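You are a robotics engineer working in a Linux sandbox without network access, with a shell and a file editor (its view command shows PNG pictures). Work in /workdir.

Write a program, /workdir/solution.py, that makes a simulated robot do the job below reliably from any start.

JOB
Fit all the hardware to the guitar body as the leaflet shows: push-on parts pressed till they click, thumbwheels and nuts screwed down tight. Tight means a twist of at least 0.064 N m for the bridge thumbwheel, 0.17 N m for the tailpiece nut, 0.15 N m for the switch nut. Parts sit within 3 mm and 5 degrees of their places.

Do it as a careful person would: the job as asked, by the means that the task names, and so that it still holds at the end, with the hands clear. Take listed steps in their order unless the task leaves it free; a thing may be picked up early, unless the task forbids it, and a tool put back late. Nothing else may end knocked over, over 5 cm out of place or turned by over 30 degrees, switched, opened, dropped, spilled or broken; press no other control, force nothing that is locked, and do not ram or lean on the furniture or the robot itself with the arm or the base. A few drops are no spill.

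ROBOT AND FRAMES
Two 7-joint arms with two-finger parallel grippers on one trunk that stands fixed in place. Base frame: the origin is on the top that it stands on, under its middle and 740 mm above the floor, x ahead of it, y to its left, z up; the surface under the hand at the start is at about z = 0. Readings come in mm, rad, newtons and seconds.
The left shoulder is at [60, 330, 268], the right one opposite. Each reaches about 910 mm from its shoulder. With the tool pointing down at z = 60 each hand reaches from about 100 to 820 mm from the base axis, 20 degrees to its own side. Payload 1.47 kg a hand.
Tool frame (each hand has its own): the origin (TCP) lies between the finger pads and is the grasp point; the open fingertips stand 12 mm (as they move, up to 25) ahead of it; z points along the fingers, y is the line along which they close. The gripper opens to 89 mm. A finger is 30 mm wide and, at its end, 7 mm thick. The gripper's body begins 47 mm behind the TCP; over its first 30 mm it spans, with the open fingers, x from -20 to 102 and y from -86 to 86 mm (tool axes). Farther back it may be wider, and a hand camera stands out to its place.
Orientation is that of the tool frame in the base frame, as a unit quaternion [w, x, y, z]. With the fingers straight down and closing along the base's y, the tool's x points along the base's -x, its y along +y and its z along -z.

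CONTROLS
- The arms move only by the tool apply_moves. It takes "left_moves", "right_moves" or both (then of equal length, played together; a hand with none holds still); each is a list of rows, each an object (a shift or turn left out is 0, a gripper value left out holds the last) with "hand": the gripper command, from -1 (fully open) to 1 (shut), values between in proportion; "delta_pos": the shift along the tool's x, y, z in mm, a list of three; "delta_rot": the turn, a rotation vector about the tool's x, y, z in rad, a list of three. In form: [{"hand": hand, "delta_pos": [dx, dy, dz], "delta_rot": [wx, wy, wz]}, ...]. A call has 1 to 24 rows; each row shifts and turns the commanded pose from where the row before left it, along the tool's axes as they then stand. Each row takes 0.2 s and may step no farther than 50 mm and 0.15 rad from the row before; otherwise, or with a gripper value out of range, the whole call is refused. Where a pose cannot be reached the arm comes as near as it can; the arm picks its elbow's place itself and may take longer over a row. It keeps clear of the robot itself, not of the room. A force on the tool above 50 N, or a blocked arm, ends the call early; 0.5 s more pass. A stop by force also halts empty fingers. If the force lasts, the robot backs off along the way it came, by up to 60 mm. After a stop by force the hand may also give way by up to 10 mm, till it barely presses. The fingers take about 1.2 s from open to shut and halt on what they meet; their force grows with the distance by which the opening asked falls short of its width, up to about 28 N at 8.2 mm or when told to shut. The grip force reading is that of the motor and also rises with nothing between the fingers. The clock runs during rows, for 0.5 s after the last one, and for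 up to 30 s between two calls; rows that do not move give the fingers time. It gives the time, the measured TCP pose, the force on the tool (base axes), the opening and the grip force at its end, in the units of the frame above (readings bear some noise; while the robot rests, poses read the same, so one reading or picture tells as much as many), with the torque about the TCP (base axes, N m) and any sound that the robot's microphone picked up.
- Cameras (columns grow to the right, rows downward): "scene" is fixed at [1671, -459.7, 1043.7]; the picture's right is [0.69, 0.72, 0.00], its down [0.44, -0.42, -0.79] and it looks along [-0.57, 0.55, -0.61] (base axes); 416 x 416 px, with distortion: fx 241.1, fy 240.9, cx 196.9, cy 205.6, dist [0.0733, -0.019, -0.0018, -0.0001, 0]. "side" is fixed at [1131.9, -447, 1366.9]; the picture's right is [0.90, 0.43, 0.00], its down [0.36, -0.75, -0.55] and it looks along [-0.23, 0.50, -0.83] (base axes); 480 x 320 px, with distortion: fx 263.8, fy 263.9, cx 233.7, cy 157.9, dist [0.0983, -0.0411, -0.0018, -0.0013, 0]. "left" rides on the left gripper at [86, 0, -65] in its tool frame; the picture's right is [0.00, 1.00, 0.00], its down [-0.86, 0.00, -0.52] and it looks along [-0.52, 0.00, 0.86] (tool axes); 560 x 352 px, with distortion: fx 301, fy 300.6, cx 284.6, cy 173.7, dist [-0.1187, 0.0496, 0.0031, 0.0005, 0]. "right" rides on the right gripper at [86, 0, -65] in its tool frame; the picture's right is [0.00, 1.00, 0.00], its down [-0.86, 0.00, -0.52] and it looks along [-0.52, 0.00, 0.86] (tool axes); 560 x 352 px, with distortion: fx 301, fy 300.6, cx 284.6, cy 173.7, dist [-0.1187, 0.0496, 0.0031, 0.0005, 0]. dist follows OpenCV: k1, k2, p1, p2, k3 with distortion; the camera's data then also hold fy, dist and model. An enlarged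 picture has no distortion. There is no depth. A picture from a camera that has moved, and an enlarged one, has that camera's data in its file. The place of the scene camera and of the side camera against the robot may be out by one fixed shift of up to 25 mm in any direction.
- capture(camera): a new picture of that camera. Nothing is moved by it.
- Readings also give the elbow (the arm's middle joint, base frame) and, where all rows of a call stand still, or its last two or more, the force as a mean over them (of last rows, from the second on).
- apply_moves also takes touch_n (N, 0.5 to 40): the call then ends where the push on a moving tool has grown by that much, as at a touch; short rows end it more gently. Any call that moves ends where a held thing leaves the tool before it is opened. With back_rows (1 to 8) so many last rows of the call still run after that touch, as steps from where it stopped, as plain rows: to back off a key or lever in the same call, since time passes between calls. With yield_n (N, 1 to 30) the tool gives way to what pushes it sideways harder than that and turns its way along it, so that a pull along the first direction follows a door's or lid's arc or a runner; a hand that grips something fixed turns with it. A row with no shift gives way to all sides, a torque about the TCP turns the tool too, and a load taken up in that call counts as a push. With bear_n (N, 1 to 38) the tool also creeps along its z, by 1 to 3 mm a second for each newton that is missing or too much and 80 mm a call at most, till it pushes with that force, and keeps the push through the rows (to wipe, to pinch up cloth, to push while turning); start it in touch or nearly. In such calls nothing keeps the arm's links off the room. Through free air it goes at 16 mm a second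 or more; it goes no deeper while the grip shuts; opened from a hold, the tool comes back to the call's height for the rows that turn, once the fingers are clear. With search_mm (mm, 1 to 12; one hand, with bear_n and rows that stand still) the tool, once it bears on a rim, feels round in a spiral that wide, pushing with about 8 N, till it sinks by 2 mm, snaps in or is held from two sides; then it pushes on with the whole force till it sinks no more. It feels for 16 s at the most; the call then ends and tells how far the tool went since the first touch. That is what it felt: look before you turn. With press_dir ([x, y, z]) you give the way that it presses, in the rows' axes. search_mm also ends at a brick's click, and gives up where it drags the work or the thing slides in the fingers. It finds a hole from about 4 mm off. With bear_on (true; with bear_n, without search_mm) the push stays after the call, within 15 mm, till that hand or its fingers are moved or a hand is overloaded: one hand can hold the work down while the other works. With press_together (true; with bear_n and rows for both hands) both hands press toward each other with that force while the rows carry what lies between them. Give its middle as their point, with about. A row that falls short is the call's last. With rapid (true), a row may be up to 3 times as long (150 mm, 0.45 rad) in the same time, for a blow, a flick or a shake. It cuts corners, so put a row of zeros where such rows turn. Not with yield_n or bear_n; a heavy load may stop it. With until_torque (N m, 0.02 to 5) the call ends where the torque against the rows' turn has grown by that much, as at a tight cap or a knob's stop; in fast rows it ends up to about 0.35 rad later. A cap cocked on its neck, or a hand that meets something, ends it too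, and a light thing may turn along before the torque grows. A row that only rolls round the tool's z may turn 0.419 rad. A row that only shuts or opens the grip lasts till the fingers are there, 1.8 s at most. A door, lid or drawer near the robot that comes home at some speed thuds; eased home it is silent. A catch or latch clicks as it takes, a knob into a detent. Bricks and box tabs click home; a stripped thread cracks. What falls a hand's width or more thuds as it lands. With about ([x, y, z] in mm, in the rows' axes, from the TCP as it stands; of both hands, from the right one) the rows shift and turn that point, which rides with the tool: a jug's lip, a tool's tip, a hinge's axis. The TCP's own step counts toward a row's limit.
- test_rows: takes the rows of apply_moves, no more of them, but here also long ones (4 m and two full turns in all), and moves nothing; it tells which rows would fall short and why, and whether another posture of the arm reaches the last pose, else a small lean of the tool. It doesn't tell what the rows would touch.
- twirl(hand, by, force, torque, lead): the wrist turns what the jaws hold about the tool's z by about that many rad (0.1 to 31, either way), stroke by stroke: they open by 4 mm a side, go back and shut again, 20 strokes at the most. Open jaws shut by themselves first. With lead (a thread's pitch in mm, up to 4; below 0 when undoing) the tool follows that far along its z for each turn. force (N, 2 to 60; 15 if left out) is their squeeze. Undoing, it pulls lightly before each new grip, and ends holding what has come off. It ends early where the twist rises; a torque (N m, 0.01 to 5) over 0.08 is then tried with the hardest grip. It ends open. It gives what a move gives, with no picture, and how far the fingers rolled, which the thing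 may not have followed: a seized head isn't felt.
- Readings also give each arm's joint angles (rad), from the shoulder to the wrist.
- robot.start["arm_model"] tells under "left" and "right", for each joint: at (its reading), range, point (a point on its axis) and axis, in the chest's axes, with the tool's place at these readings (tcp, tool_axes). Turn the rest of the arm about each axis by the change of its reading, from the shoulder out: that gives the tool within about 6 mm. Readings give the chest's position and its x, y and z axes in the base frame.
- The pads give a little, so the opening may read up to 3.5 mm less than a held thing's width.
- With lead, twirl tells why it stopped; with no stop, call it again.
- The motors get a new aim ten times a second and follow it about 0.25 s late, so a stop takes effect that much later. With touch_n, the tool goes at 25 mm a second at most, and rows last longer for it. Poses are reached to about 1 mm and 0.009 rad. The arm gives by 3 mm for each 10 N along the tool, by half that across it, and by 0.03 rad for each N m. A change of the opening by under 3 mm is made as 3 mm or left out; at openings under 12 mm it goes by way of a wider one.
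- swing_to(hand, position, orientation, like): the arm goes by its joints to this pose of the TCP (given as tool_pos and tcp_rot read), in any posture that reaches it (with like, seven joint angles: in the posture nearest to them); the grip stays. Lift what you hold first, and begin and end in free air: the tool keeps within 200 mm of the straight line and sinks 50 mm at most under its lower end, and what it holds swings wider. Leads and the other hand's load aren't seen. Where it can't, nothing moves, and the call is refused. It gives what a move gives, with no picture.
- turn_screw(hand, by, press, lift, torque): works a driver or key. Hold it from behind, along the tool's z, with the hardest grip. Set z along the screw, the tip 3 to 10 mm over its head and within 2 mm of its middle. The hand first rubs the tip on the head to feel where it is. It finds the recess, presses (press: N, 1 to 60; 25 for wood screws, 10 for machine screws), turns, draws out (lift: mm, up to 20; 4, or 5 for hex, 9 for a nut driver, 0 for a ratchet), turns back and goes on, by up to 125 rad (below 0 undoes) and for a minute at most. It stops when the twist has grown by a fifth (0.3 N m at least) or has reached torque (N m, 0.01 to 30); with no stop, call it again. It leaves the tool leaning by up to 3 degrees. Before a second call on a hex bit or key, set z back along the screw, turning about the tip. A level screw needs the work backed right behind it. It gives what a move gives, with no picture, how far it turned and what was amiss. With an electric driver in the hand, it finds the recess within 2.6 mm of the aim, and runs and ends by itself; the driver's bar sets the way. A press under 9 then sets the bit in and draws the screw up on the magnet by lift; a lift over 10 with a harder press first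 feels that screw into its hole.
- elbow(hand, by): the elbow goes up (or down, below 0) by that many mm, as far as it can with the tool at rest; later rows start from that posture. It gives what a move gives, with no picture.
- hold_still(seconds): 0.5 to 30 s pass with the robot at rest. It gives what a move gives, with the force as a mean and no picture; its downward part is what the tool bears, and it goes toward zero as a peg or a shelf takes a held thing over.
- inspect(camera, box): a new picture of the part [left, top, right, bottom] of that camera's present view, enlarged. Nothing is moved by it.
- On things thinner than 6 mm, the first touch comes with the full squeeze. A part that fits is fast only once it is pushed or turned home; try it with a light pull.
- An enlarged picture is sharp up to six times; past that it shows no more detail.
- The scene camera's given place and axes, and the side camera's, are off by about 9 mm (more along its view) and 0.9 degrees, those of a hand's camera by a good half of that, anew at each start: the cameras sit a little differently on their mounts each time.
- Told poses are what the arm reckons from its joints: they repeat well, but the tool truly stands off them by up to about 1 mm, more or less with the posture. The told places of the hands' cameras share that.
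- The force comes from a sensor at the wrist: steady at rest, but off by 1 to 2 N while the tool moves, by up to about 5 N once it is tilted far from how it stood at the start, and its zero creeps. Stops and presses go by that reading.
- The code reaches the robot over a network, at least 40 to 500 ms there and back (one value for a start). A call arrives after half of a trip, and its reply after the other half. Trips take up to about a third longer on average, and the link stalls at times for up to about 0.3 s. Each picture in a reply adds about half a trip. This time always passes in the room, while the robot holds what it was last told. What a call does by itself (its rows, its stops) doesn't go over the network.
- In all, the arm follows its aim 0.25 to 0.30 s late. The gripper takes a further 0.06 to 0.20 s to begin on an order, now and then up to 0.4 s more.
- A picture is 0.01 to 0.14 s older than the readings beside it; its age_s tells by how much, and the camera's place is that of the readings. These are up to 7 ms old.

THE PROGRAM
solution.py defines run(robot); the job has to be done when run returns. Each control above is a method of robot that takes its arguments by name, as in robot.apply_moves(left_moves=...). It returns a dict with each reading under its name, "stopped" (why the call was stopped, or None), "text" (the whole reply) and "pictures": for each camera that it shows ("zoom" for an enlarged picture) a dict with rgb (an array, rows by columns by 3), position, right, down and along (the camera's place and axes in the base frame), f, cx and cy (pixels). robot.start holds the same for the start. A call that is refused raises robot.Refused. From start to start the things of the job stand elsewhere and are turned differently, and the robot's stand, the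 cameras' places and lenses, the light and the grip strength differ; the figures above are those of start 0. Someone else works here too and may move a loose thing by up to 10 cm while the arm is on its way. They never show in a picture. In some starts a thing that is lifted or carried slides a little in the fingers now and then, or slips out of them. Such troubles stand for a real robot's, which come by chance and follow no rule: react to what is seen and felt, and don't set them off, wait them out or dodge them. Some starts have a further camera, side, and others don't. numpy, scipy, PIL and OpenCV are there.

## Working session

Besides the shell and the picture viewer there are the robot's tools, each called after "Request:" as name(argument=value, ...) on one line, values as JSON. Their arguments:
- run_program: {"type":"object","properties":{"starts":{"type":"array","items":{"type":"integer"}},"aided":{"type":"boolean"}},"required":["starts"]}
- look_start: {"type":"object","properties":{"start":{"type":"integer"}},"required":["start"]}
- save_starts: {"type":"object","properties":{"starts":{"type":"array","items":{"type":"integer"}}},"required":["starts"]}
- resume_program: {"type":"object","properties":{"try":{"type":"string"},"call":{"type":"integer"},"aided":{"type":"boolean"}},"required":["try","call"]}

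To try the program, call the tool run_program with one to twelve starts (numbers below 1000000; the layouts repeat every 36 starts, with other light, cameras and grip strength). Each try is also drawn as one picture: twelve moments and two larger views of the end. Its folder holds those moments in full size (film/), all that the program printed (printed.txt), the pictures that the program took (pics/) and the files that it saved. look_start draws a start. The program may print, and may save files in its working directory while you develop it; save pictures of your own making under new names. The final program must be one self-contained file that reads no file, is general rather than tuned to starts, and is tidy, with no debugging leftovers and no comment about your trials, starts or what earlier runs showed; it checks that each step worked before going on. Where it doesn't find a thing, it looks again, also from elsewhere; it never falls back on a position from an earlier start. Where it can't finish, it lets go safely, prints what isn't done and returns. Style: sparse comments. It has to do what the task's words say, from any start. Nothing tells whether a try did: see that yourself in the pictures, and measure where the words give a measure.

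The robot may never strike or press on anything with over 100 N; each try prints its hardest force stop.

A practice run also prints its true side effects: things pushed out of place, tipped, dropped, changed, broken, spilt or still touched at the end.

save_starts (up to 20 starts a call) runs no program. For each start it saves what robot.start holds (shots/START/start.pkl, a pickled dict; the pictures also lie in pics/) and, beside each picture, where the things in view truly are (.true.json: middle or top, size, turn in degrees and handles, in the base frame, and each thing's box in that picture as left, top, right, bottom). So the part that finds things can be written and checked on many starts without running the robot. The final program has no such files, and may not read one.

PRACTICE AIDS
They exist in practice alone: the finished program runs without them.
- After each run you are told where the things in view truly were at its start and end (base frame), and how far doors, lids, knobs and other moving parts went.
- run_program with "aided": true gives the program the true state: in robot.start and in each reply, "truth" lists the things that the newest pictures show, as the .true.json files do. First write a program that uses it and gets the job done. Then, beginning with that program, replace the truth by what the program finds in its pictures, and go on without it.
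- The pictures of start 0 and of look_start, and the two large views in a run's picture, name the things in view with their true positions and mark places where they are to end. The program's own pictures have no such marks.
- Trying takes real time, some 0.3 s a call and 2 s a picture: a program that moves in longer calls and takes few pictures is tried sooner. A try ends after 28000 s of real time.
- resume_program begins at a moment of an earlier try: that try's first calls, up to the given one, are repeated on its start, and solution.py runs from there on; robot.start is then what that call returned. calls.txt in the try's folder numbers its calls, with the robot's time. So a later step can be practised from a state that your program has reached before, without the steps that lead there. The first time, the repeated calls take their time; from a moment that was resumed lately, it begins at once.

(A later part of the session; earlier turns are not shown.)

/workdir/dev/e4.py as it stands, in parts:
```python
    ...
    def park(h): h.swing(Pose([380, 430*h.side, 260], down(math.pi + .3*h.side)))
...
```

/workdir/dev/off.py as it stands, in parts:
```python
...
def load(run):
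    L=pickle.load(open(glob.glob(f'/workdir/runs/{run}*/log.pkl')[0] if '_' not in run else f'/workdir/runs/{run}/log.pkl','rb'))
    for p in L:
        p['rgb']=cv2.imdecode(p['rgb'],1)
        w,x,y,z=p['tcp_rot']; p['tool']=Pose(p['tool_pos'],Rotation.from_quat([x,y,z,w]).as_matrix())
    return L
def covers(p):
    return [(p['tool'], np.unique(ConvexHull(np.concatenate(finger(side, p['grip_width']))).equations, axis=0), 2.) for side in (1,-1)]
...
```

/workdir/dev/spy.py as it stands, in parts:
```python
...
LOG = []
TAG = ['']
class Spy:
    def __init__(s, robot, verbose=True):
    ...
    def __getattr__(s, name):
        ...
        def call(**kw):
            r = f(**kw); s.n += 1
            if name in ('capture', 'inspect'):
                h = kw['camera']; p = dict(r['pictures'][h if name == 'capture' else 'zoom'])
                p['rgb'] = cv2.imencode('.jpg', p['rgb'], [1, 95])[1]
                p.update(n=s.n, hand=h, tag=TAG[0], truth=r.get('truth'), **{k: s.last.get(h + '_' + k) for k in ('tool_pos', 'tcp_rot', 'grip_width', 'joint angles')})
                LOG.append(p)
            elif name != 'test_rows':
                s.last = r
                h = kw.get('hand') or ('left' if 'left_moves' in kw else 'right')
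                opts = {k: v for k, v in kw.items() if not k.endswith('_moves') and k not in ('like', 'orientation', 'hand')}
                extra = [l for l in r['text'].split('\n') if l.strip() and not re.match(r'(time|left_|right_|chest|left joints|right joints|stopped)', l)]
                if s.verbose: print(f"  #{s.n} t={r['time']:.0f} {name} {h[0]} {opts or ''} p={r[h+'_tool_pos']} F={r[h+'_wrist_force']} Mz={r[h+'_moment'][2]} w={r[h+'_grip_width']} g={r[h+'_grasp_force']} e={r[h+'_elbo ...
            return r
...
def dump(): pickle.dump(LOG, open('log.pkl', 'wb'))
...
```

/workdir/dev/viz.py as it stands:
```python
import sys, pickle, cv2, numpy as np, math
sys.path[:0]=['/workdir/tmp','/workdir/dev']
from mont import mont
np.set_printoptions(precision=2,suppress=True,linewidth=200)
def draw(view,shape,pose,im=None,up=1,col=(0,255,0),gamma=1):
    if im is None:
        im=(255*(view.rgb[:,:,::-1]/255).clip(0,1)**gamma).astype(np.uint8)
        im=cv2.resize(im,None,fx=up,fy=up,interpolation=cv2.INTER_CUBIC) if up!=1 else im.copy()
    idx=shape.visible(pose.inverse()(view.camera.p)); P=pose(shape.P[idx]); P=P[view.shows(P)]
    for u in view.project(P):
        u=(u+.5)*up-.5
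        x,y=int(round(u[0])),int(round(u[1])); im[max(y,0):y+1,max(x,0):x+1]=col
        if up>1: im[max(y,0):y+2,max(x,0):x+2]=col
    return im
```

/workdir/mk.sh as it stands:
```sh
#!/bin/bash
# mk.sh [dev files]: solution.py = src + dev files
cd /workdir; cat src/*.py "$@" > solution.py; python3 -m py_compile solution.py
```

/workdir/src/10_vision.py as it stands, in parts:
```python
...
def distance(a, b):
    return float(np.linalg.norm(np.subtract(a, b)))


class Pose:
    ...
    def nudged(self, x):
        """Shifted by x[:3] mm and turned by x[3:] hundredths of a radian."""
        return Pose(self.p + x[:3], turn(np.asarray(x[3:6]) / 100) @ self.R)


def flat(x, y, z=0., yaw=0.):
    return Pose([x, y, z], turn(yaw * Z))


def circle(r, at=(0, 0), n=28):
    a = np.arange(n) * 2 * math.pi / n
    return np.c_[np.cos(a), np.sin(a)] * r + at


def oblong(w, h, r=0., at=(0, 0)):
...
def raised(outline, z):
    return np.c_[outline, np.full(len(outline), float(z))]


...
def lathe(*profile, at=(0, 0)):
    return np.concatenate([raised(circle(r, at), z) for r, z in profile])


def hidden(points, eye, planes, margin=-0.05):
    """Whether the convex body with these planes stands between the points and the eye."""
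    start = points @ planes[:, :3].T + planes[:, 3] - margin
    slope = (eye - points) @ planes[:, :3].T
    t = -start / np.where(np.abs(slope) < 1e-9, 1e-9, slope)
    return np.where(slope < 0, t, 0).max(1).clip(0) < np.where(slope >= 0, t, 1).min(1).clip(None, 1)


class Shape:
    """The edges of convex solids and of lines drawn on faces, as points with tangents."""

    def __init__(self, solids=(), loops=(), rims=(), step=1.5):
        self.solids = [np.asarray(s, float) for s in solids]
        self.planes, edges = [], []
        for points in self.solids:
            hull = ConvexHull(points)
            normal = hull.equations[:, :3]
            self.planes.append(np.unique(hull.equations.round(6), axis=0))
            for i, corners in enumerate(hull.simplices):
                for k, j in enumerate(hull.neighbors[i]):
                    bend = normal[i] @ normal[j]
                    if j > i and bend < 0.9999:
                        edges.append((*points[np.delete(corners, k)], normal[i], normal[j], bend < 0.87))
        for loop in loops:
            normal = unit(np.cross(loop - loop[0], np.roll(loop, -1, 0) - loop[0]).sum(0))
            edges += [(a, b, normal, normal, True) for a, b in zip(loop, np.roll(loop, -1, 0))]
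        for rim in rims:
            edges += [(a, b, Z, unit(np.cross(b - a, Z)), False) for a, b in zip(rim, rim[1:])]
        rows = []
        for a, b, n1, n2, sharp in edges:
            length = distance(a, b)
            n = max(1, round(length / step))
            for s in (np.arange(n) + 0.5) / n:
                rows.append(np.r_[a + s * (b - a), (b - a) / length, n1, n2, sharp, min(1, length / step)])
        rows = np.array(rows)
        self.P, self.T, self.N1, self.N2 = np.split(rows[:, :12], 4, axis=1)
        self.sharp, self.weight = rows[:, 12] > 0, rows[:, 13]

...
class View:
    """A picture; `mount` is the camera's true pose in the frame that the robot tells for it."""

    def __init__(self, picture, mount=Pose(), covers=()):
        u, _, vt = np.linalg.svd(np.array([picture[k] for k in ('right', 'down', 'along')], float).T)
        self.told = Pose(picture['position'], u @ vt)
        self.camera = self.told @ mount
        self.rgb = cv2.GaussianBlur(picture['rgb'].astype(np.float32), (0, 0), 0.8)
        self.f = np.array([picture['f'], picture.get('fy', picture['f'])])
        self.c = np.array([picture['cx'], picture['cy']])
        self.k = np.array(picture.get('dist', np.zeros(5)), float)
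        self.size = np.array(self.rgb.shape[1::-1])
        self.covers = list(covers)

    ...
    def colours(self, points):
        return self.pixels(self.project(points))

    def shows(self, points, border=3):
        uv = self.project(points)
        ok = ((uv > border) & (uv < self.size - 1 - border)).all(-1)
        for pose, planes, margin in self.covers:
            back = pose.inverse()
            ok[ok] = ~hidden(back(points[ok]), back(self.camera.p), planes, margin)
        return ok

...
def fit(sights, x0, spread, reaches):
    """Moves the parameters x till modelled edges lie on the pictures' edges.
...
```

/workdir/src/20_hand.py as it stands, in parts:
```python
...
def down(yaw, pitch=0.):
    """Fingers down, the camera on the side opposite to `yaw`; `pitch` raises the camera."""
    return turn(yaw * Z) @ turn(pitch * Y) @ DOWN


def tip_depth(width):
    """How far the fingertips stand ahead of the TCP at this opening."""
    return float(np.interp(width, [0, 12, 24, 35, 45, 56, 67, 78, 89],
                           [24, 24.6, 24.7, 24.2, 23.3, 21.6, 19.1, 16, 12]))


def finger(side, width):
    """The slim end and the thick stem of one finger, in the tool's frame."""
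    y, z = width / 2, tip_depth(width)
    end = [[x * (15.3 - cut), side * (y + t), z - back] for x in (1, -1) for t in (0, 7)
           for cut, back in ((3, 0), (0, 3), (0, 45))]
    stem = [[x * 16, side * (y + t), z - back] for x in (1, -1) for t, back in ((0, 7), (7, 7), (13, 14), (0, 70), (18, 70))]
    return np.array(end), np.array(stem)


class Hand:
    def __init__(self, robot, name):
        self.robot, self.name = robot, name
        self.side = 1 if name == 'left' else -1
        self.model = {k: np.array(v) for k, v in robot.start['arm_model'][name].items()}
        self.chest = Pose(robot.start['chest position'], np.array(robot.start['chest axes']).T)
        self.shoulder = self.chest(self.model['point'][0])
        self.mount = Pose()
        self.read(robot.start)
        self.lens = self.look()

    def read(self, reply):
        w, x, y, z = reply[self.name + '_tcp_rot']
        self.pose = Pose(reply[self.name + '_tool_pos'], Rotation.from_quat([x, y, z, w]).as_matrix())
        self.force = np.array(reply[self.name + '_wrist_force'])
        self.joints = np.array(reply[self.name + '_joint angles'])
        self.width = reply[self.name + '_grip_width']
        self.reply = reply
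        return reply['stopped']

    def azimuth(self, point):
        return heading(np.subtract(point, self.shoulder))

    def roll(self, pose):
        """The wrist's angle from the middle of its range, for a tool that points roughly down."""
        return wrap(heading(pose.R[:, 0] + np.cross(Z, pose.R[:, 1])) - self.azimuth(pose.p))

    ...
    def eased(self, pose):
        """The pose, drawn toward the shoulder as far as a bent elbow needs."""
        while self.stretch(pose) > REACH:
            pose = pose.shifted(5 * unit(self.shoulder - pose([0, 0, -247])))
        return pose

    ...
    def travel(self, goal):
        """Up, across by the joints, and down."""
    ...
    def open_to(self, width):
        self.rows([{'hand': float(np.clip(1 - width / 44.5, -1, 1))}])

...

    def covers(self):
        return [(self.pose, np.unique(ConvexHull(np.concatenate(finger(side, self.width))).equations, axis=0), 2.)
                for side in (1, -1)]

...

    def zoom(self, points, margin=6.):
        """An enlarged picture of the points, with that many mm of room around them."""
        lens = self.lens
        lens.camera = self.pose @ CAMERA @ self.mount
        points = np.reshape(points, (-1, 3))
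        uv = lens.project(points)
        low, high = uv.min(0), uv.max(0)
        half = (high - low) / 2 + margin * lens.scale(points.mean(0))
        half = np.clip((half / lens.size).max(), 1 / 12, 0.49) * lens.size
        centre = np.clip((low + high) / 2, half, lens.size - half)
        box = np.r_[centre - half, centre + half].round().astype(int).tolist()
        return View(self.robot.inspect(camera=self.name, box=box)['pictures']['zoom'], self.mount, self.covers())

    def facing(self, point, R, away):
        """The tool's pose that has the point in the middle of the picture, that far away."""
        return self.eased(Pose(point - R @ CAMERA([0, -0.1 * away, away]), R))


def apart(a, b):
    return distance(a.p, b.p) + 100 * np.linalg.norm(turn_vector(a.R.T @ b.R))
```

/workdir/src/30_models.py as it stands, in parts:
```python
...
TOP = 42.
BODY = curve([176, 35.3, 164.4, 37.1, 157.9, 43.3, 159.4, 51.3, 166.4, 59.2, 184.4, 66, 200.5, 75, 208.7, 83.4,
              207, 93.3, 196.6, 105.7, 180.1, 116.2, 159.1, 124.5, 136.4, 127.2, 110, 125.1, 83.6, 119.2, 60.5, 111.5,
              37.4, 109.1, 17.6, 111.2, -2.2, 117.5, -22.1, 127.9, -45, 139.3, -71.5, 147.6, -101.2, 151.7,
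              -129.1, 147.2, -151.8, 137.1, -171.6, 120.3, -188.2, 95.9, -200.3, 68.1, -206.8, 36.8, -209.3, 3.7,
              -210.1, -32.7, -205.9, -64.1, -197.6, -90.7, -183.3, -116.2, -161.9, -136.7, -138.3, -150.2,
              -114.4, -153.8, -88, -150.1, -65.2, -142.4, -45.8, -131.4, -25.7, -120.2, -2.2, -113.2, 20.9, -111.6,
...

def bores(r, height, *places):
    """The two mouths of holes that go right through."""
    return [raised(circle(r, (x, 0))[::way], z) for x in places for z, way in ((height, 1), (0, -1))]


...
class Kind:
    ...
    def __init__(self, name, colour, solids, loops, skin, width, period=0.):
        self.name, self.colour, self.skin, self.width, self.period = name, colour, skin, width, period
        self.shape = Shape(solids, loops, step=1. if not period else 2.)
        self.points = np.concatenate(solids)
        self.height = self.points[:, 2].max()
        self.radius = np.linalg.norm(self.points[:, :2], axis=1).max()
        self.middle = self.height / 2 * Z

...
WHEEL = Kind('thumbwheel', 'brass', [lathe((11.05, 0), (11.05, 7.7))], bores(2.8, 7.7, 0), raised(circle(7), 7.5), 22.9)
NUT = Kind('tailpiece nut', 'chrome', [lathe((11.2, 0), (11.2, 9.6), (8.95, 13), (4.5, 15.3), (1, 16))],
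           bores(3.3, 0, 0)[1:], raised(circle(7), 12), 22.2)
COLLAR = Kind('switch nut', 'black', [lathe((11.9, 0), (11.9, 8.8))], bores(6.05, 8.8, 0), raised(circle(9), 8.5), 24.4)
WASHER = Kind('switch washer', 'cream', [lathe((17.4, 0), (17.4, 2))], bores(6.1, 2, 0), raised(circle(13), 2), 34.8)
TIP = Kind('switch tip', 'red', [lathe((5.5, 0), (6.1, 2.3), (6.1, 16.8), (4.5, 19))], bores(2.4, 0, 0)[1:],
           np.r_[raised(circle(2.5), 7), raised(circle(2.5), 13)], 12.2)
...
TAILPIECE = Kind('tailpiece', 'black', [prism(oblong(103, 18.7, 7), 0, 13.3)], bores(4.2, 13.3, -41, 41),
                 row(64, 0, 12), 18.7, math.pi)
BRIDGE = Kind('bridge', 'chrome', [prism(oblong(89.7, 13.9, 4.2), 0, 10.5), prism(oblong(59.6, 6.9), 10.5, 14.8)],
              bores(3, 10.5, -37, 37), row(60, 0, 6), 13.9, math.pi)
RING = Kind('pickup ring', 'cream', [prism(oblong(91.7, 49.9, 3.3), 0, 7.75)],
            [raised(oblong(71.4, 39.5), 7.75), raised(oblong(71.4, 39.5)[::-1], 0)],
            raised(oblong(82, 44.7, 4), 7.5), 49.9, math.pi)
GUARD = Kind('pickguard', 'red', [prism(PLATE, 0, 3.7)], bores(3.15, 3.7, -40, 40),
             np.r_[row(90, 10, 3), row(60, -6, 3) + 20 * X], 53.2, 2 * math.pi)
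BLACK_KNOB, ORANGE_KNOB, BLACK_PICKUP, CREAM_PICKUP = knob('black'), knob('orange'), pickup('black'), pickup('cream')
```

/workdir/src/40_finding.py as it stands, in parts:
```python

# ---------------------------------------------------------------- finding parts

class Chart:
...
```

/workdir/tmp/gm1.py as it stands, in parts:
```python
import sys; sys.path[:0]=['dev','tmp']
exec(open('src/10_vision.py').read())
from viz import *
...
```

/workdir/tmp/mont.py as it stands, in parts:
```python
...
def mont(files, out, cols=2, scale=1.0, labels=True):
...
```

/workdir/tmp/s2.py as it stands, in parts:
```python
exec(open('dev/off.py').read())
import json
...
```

```bash
cd /workdir && python3 - <<'E'
s=open('src/10_vision.py').read()
s=s.replace("def __init__(self, picture, mount=Pose(), covers=()):","def __init__(self, picture, mount=Pose(), covers=(), white=1.):")
s=s.replace("cv2.GaussianBlur(picture['rgb'].astype(np.float32), (0, 0), 0.8)","cv2.GaussianBlur((picture['rgb'] / white).astype(np.float32), (0, 0), 0.8)")
s=s.replace('''def hidden(points''','''def faces(points):
    return np.unique(ConvexHull(points).equations.round(6), axis=0)


def hidden(points''')
s=s.replace("self.planes.append(np.unique(hull.equations.round(6), axis=0))","self.planes.append(faces(points))")
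s=s.replace("def __init__(self, solids=(), loops=(), rims=(), step=1.5):\n        self.solids = [np.asarray(s, float) for s in solids]\n","def __init__(self, solids=(), loops=(), rims=(), step=1.5, keep=None):\n")
s=s.replace("for points in self.solids:","for points in solids:")
s=s.replace("        rows = np.array(rows)\n","        rows = np.array([r for r in rows if keep is None or keep(r[:3])])\n")
open('src/10_vision.py','w').write(s)

s=open('src/20_hand.py').read()
a=s.index("def finger(side"); b=s.index("class Hand:")
s=s[:a]+'''def finger_ends(width):
    """The edges of the pads and shells at the ends of both fingers, in the tool's frame."""
    end = tip_depth(width)
    layers = [(oblong(29, 100, 2.4, (0, end - 50.7)), (0, 2)), (oblong(31, 100, 2.2, (0, end - 50)), (2, 7))]
    return Shape([np.array([[x, side * (width / 2 + y), z] for x, z in outline for y in span])
                  for side in (1, -1) for outline, span in layers], step=0.7, keep=lambda p: p[2] > end - 14)


def finger(side, width):
    """The faces of a body round one whole finger, in the tool's frame."""
    return faces([[x, side * (width / 2 + y), tip_depth(width) - back] for x in (15.5, -15.5)
                  for y, back in ((0, 0), (7, 0), (14, 12), (0, 70), (22, 70))])


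'''+s[b:]
s=s.replace("        self.mount = Pose()\n","        self.mount, self.white, self.heard = Pose(), np.ones(3), False\n")
s=s.replace("        self.reply = reply\n","        self.heard |= 'snap' in reply['text'] or 'click' in reply['text']\n")
a=s.index("    def covers(self)"); b=s.index("    def zoom(")
s=s[:a]+'''    def view(self, picture):
        return View(picture, self.mount, [(self.pose, finger(side, self.width), 1.5) for side in (1, -1)], self.white)

    def look(self):
        return self.view(self.robot.capture(camera=self.name)['pictures'][self.name])

'''+s[b:]
s=s.replace("return View(self.robot.inspect(camera=self.name, box=box)['pictures']['zoom'], self.mount, self.covers())","return self.view(self.robot.inspect(camera=self.name, box=box)['pictures']['zoom'])")
s=s.replace('''    def facing(self''','''    def park(self):
        spot = Pose([380, 430 * self.side, 260], down(math.pi + 0.3 * self.side))
        if apart(self.pose, spot) > 20:
            self.travel(spot)

    def facing(self''')
open('src/20_hand.py','w').write(s)

s=open('src/30_models.py').read()
s=s.replace('''

def bores(''','''CAVITIES, POTS = (-26, 68), ((-158, -82), (-132, -121), (-100, -87), (-72, -122))
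SWITCH = (128, 90)
GUITAR = Shape(
    [lathe((2.35, 43), (2.35, 61.7), (1.45, 63.1), at=(-76, v)) for v in (37, -37)]
    + [lathe((2.9, 43), (2.9, 63.5), (1.8, 65.2), at=(-124, v)) for v in (41, -41)]
    + [lathe((3, 44), (3, 54.3), (2, 55.8), at=pot) for pot in POTS]
    + [lathe((2.5, 50), (2.5, 55.6), (1.6, 57), at=(u, -78)) for u in (12, 92)]
    + [lathe((5.5, 44), (5.5, 52), at=SWITCH), lathe((3.6, 52), (3.6, 58), at=SWITCH),
       lathe((2, 58), (2, 68.8), (1.27, 70), at=SWITCH)],
    [raised(oblong(w, h, at=(u, 0)), z) for u in CAVITIES for w, h, z in ((40.5, 72, 41.55), (6.8, 20.8, 26.4))]
    + [raised(circle(1.85, (u, v), 8), 26.4) for u in (120, 162) for v in (18, -18)],
    [raised(BODY, 40.73)], step=2.)


def bores(''')
open('src/30_models.py','w').write(s)

s=open('src/40_finding.py').read()
s=s.replace('''# ---------------------------------------------------------------- finding parts
''','''# ---------------------------------------------------------------- finding things

def rough_guitar(views):
    """Where the guitar's outline best encloses what is blue-green in the views."""
    cell, votes, best = 4., [], (-1.,)
    x, y = np.meshgrid(np.arange(200, 860, cell), np.arange(-500, 500, cell))
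    grid = np.dstack([x, y, np.full_like(x, TOP)])
    for view in views:
        seen = view.shows(grid.reshape(-1, 3)).reshape(x.shape)
        r, g, b = np.moveaxis(view.colours(grid) + 10, -1, 0)
        teal = np.log((g + b) / r)
        low, high = np.percentile(teal[seen], [30, 97])
        votes.append(seen * np.clip(4 * (teal - low) / (high - low) - 1.5, -1, 1))
    votes = np.mean(votes, 0).astype(np.float32)
    for yaw in np.arange(0, 2 * math.pi, 0.05):
        outline = flat(0, 0, 0, yaw)(raised(BODY, 0))[:, :2] / cell + 60
        mask = cv2.fillPoly(np.zeros((121, 121), np.float32), [outline.round().astype(np.int32)], 1)
        score = cv2.filter2D(votes, -1, 2 * mask - cv2.dilate(mask, np.ones((13, 13))), borderType=cv2.BORDER_CONSTANT)
        best = max(best, (score.max(), x.flat[score.argmax()], y.flat[score.argmax()], 0., yaw))
    return flat(*best[1:])


def calibrate(hand, centre):
    """Finds how the camera truly sits on the hand, from the guitar seen all round and from the fingers.

    Returns the guitar's pose, or None if the pictures don't show it."""
    def mount(x):
        pose = Pose().nudged(x)
        return Pose(pose.p, pose.R * [1, 1, 1 - x[6] / 100])

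    views, ends, outward = [], [], hand.azimuth(centre) + math.pi
    hand.white = np.ones(3)
    for spin, pitch, away in ((-2.4, 0, 300), (-1.2, 0, 270), (0, 0.45, 340), (2.4, 0.15, 280), (1.2, 0.3, 240)):
        hand.travel(hand.facing(centre, down(outward + spin, pitch), away))
        views.append(hand.look())
    guess = rough_guitar(views)
    sights = [(v, GUITAR, lambda x, v=v, i=i: (guess.nudged(x[:6] + x[13 + 6 * i:19 + 6 * i]), v.told @ mount(x[6:])))
              for i, v in enumerate(views)]
    spread = [15, 15, 0, 0, 0, 5] + [8, 8, 8, 1.5, 1.5, 1.5]
    x, support = fit(sights, np.zeros(43), spread + [0] * 31, (24, 16, 10, 6, 3))
    if support.mean() < 0.6:
        return None
    hand.mount = mount(x[6:])
    hand.travel(hand.eased(Pose(guess([0, -35, 220]), down(outward, 0.3))))
    for width in (20, 45, 89):
        hand.open_to(width)
        shape = finger_ends(hand.width)
        view = hand.zoom(hand.pose(shape.P))
        ends.append((view, shape, lambda x, v=view, tool=hand.pose: (tool, v.told @ mount(x[6:]))))
        view.covers = []
    x, _ = fit(sights + ends, x, spread + [1] + [0.5, 0.5, 0.5, 0.1, 0.1, 0.1] * 5, (16, 10, 5, 3, 3))
    hand.mount, guitar = mount(x[6:]), guess.nudged(x[:6])
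    beside = guitar(raised(BODY[np.abs(BODY[:, 0]) < 130] * [1, 1.25], 0))
    grey = np.concatenate([v.colours(beside[v.shows(beside)]) for v in views if v.shows(beside).any()]) + 1
    hand.white = np.median(grey / grey.mean(1, keepdims=True), 0)
    return guitar

''')
open('src/40_finding.py','w').write(s)

s=open('dev/off.py').read()
a=s.index("def covers(p)"); b=s.index("SURVEY=")
s=s[:a]+'''def view(p,mount=None):
    return View(p,mount or Pose(*p['mount']),[(p['tool'], finger(side, p['grip_width']), 1.5) for side in (1,-1)],p.get('white',1.))
'''+s[b:]
open('dev/off.py','w').write(s)
s=open('dev/spy.py').read()
s=s.replace("                LOG.append(p)\n","                if h in HANDS: p.update(mount=(HANDS[h].mount.p, HANDS[h].mount.R), white=HANDS[h].white)\n                LOG.append(p)\n").replace("TAG = ['']","TAG = ['']\nHANDS = {}")
open('dev/spy.py','w').write(s)
E
cat > dev/e5.py <<'E'
def run(robot):
    robot = Spy(robot, False)
    L, R = Hand(robot, 'left'), Hand(robot, 'right'); HANDS.update(left=L, right=R)
    G = rough_guitar([View(robot.start['pictures']['scene'])])
    L.park(); R.park()
    K = {'saddle bridge':BRIDGE,'tailpiece':TAILPIECE,'switch washer':WASHER,'black pickup':BLACK_PICKUP,'cream pickup':CREAM_PICKUP,'pickup ring':RING,'bridge thumbwheel':WHEEL,'tailpiece nut':NUT,'volume knob':ORANGE_KNOB,'tone knob':BLACK_KNOB,'switch nut':COLLAR,'switch tip':TIP,'pickguard':GUARD}
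    try:
      for h in (R, L):
        TAG[0] = 'cal'; G = calibrate(h, G.p + TOP*Z)
        TAG[0] = 'tile'
        for x in (410, 600):
            Q = np.array([x, 360*h.side, 10.]); h.travel(h.facing(Q, down(math.pi, .45), 400))
            for y in (-100, 100): h.zoom([Q + [i, y + j, 0] for i in (-125, 125) for j in (-150, 150)], 3)
        T = []
        for p in LOG:
            for o in p['truth'] or []:
                if o['name'] in K and o['centre'][1]*h.side > 0 and not any(o['name'] == q['name'] and distance(o['centre'], q['centre']) < 5 for q in T): T.append(o)
        for o in T:
            k = K[o['name']]; P = np.array(o['centre'], float); Q = np.array([max(P[0], 410), P[1], 10])
            TAG[0] = ('top', o['name'], o['centre'])
            h.travel(h.facing(Q, down(h.azimuth(Q)+math.pi, .45), 260)); h.zoom(P + raised(circle(k.radius + 40), 0), 0)
            TAG[0] = ('hover', o['name'], o['centre'])
            yaw = math.radians(o['yaw']) + math.pi/2 if k.period else h.azimuth(P)
            if k is TIP: yaw = math.radians(o['yaw'])
            c = sorted((Pose([P[0], P[1], P[2] + 75], down(yaw + j*math.pi)) for j in (0, 1)), key=lambda p: abs(h.roll(p)))
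            h.travel(c[0]); h.zoom(P + raised(circle(k.radius + 12), 0), 0)
            if k is TIP and abs(h.roll(c[1])) < 2.7:
                h.travel(c[1]); h.zoom(P + raised(circle(k.radius + 12), 0), 0)
        h.park()
    finally:
        dump()
E
./mk.sh dev/spy.py dev/e5.py
```

```text
(no output)
```

Request:
run_program(starts=[63], aided=true)

```text
start 63: the program ran to its end; ended at 201 s after 158 calls; force stops 0; side effects: none; picture: runs/018_start63/film.png
truly, at the start (base frame, mm): guitar body middle [530.0, -66.0, 35.0], turned 93.0 degrees; saddle bridge middle [400.0, 254.0, 16.0], turned 47.0 degrees; tailpiece middle [438.0, 327.0, 15.0], turned 90.0 degrees; switch washer middle [520.0, 205.0, 19.0], turned 90.0 degrees; black pickup middle [647.0, -359.0, 22.0], turned 15.0 degrees; pickup ring middle [542.0, -356.0, 12.0], turned 3.0 degrees; cream pickup middle [620.0, -465.0, 22.0], turned 80.0 degrees; pickup ring middle [489.0, -512.0, 11.0], turned -79.0 degrees; bridge thumbwheel middle [520.0, 265.0, 12.0], turned 90.0 degrees; tailpiece nut middle [464.0, 205.0, 16.0], turned 90.0 degrees; bridge thumbwheel middle [538.0, 216.0, 12.0], turned -119.0 degrees; tailpiece nut middle [476.0, 274.0, 16.0], turned 169.0 degrees; volume knob middle [636.0, 283.0, 17.0], turned -104.0 degrees; volume knob middle [523.0, 404.0, 9.0], turned -175.0 degrees; tone knob middle [414.0, 412.0, 9.0], turned -128.0 degrees; tone knob middle [577.0, 416.0, 9.0], turned 40.0 degrees
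truly, at the end (base frame, mm): guitar body middle [530.0, -66.0, 35.0], turned 93.0 degrees; saddle bridge middle [400.0, 254.0, 16.0], turned 47.0 degrees; tailpiece middle [438.0, 327.0, 15.0], turned 90.0 degrees; switch washer middle [520.0, 205.0, 19.0], turned 90.0 degrees; black pickup middle [647.0, -359.0, 22.0], turned 15.0 degrees; pickup ring middle [542.0, -356.0, 12.0], turned 3.0 degrees; cream pickup middle [620.0, -465.0, 22.0], turned 80.0 degrees; pickup ring middle [489.0, -512.0, 11.0], turned -79.0 degrees; tailpiece nut middle [464.0, 205.0, 16.0], turned 90.0 degrees; volume knob middle [636.0, 283.0, 17.0], turned -104.0 degrees; tone knob middle [577.0, 416.0, 9.0], turned 40.0 degrees; switch tip middle [596.0, 410.0, 6.0], turned 121.0 degrees; pickguard middle [425.0, -406.0, 20.0], turned 88.0 degrees; pickup board middle [528.0, -416.0, 9.0], turned 88.0 degrees; fittings board middle [520.0, 265.0, 12.0], turned 90.0 degrees
```

```bash
cd /workdir; cat > tmp/v3.py <<'E'
exec(open('dev/off.py').read())
L=load(sys.argv[1])
ims=[p['rgb'][:,:,::-1].copy() for p in L if isinstance(p['tag'],tuple) and (len(sys.argv)<4 or p['tag'][1] in sys.argv[3].split(','))]
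mont(ims,'tmp/a.png',6,float(sys.argv[2]))
E
python3 tmp/v3.py 018 .55
```

```text
(no output)
```

View /workdir/tmp/a.png

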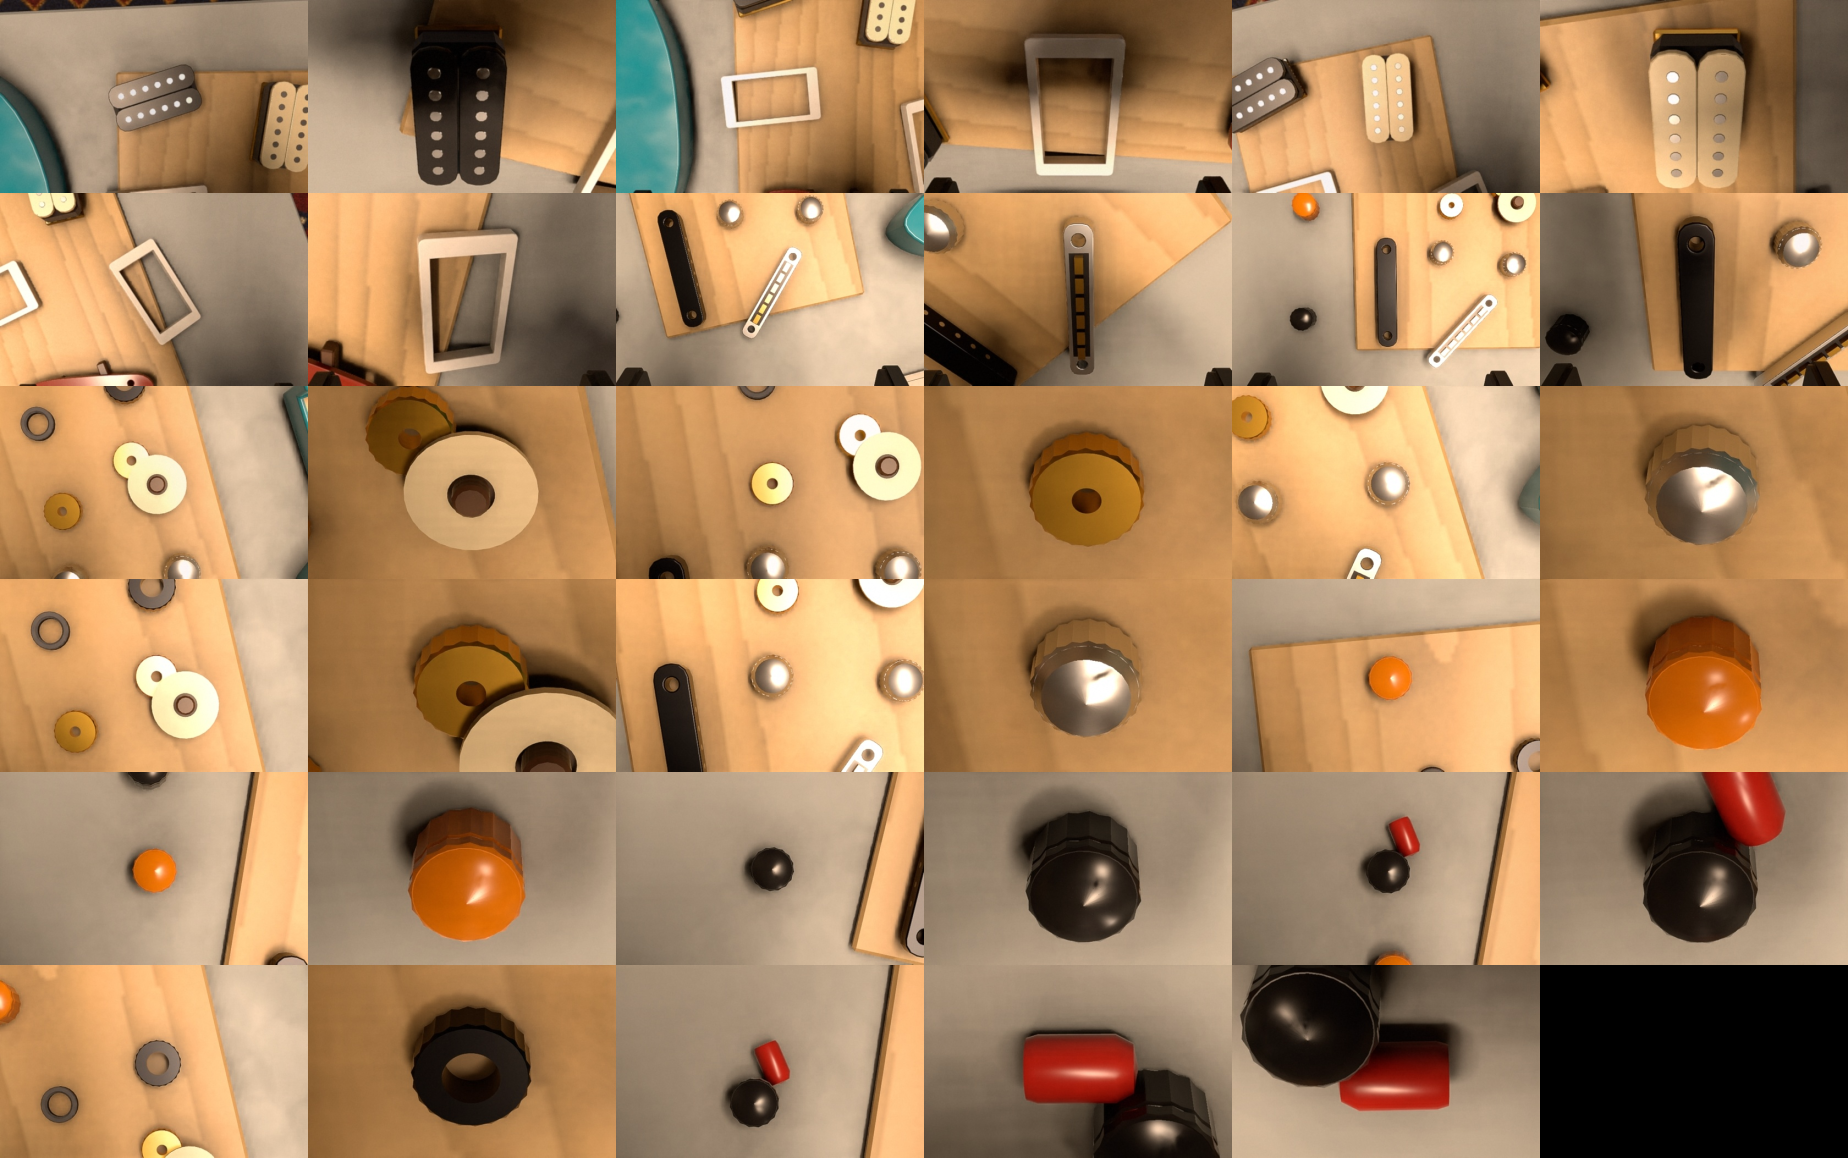

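```bash
cd /workdir && python3 - <<'E'
s=open('dev/e5.py').read()
s=s.replace("            if k is TIP: yaw = math.radians(o['yaw'])\n","            if k is TIP: yaw = math.radians(o['yaw']) + math.pi/2\n")
s=s.replace("        T = []\n","        TAG[0] = 'extra'; h.travel(h.facing(np.array([450, 360*h.side, 10.]), down(math.pi, .45), 400)); h.look()\n        T = []\n")
open('dev/e5.py','w').write(s)
E
./mk.sh dev/spy.py dev/e5.py; cat > tmp/q.py <<'E'
exec(open('dev/off.py').read())
for p in load('018'):
    if p['tag']=='tile': print(p['hand'],[o['name'] for o in p['truth']])
E
python3 tmp/q.py
```

```text
right ['guitar body', 'saddle bridge', 'tailpiece', 'switch washer', 'black pickup', 'pickup ring', 'cream pickup', 'pickup ring', 'bridge thumbwheel', 'tailpiece nut', 'bridge thumbwheel', 'tailpiece nut', 'volume knob', 'volume knob', 'tone knob', 'tone knob']
right ['guitar body', 'saddle bridge', 'tailpiece', 'switch washer', 'black pickup', 'pickup ring', 'cream pickup', 'pickup ring', 'bridge thumbwheel', 'tailpiece nut', 'bridge thumbwheel', 'tailpiece nut', 'volume knob', 'volume knob', 'tone knob', 'tone knob']
right ['guitar body', 'saddle bridge', 'tailpiece', 'switch washer', 'black pickup', 'pickup ring', 'cream pickup', 'pickup ring', 'bridge thumbwheel', 'tailpiece nut', 'bridge thumbwheel', 'tailpiece nut', 'volume knob', 'volume knob', 'tone knob', 'tone knob']
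right ['guitar body', 'saddle bridge', 'tailpiece', 'switch washer', 'black pickup', 'pickup ring', 'cream pickup', 'pickup ring', 'bridge thumbwheel', 'tailpiece nut', 'bridge thumbwheel', 'tailpiece nut', 'volume knob', 'volume knob', 'tone knob', 'tone knob']
left ['guitar body', 'saddle bridge', 'tailpiece', 'switch washer', 'black pickup', 'pickup ring', 'cream pickup', 'pickup ring', 'bridge thumbwheel', 'tailpiece nut', 'bridge thumbwheel', 'tailpiece nut', 'volume knob', 'volume knob', 'tone knob', 'pickguard']
left ['guitar body', 'saddle bridge', 'tailpiece', 'switch washer', 'black pickup', 'pickup ring', 'cream pickup', 'pickup ring', 'bridge thumbwheel', 'tailpiece nut', 'tailpiece nut', 'volume knob', 'volume knob', 'tone knob', 'pickguard', 'pickup board']
left ['guitar body', 'saddle bridge', 'tailpiece', 'switch washer', 'black pickup', 'pickup ring', 'cream pickup', 'pickup ring', 'bridge thumbwheel', 'tailpiece nut', 'bridge thumbwheel', 'tailpiece nut', 'volume knob', 'volume knob', 'tone knob', 'switch nut']
left ['guitar body', 'saddle bridge', 'tailpiece', 'switch washer', 'black pickup', 'pickup ring', 'cream pickup', 'pickup ring', 'bridge thumbwheel', 'tailpiece nut', 'tailpiece nut', 'volume knob', 'volume knob', 'tone knob', 'switch tip', 'pickguard']
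```

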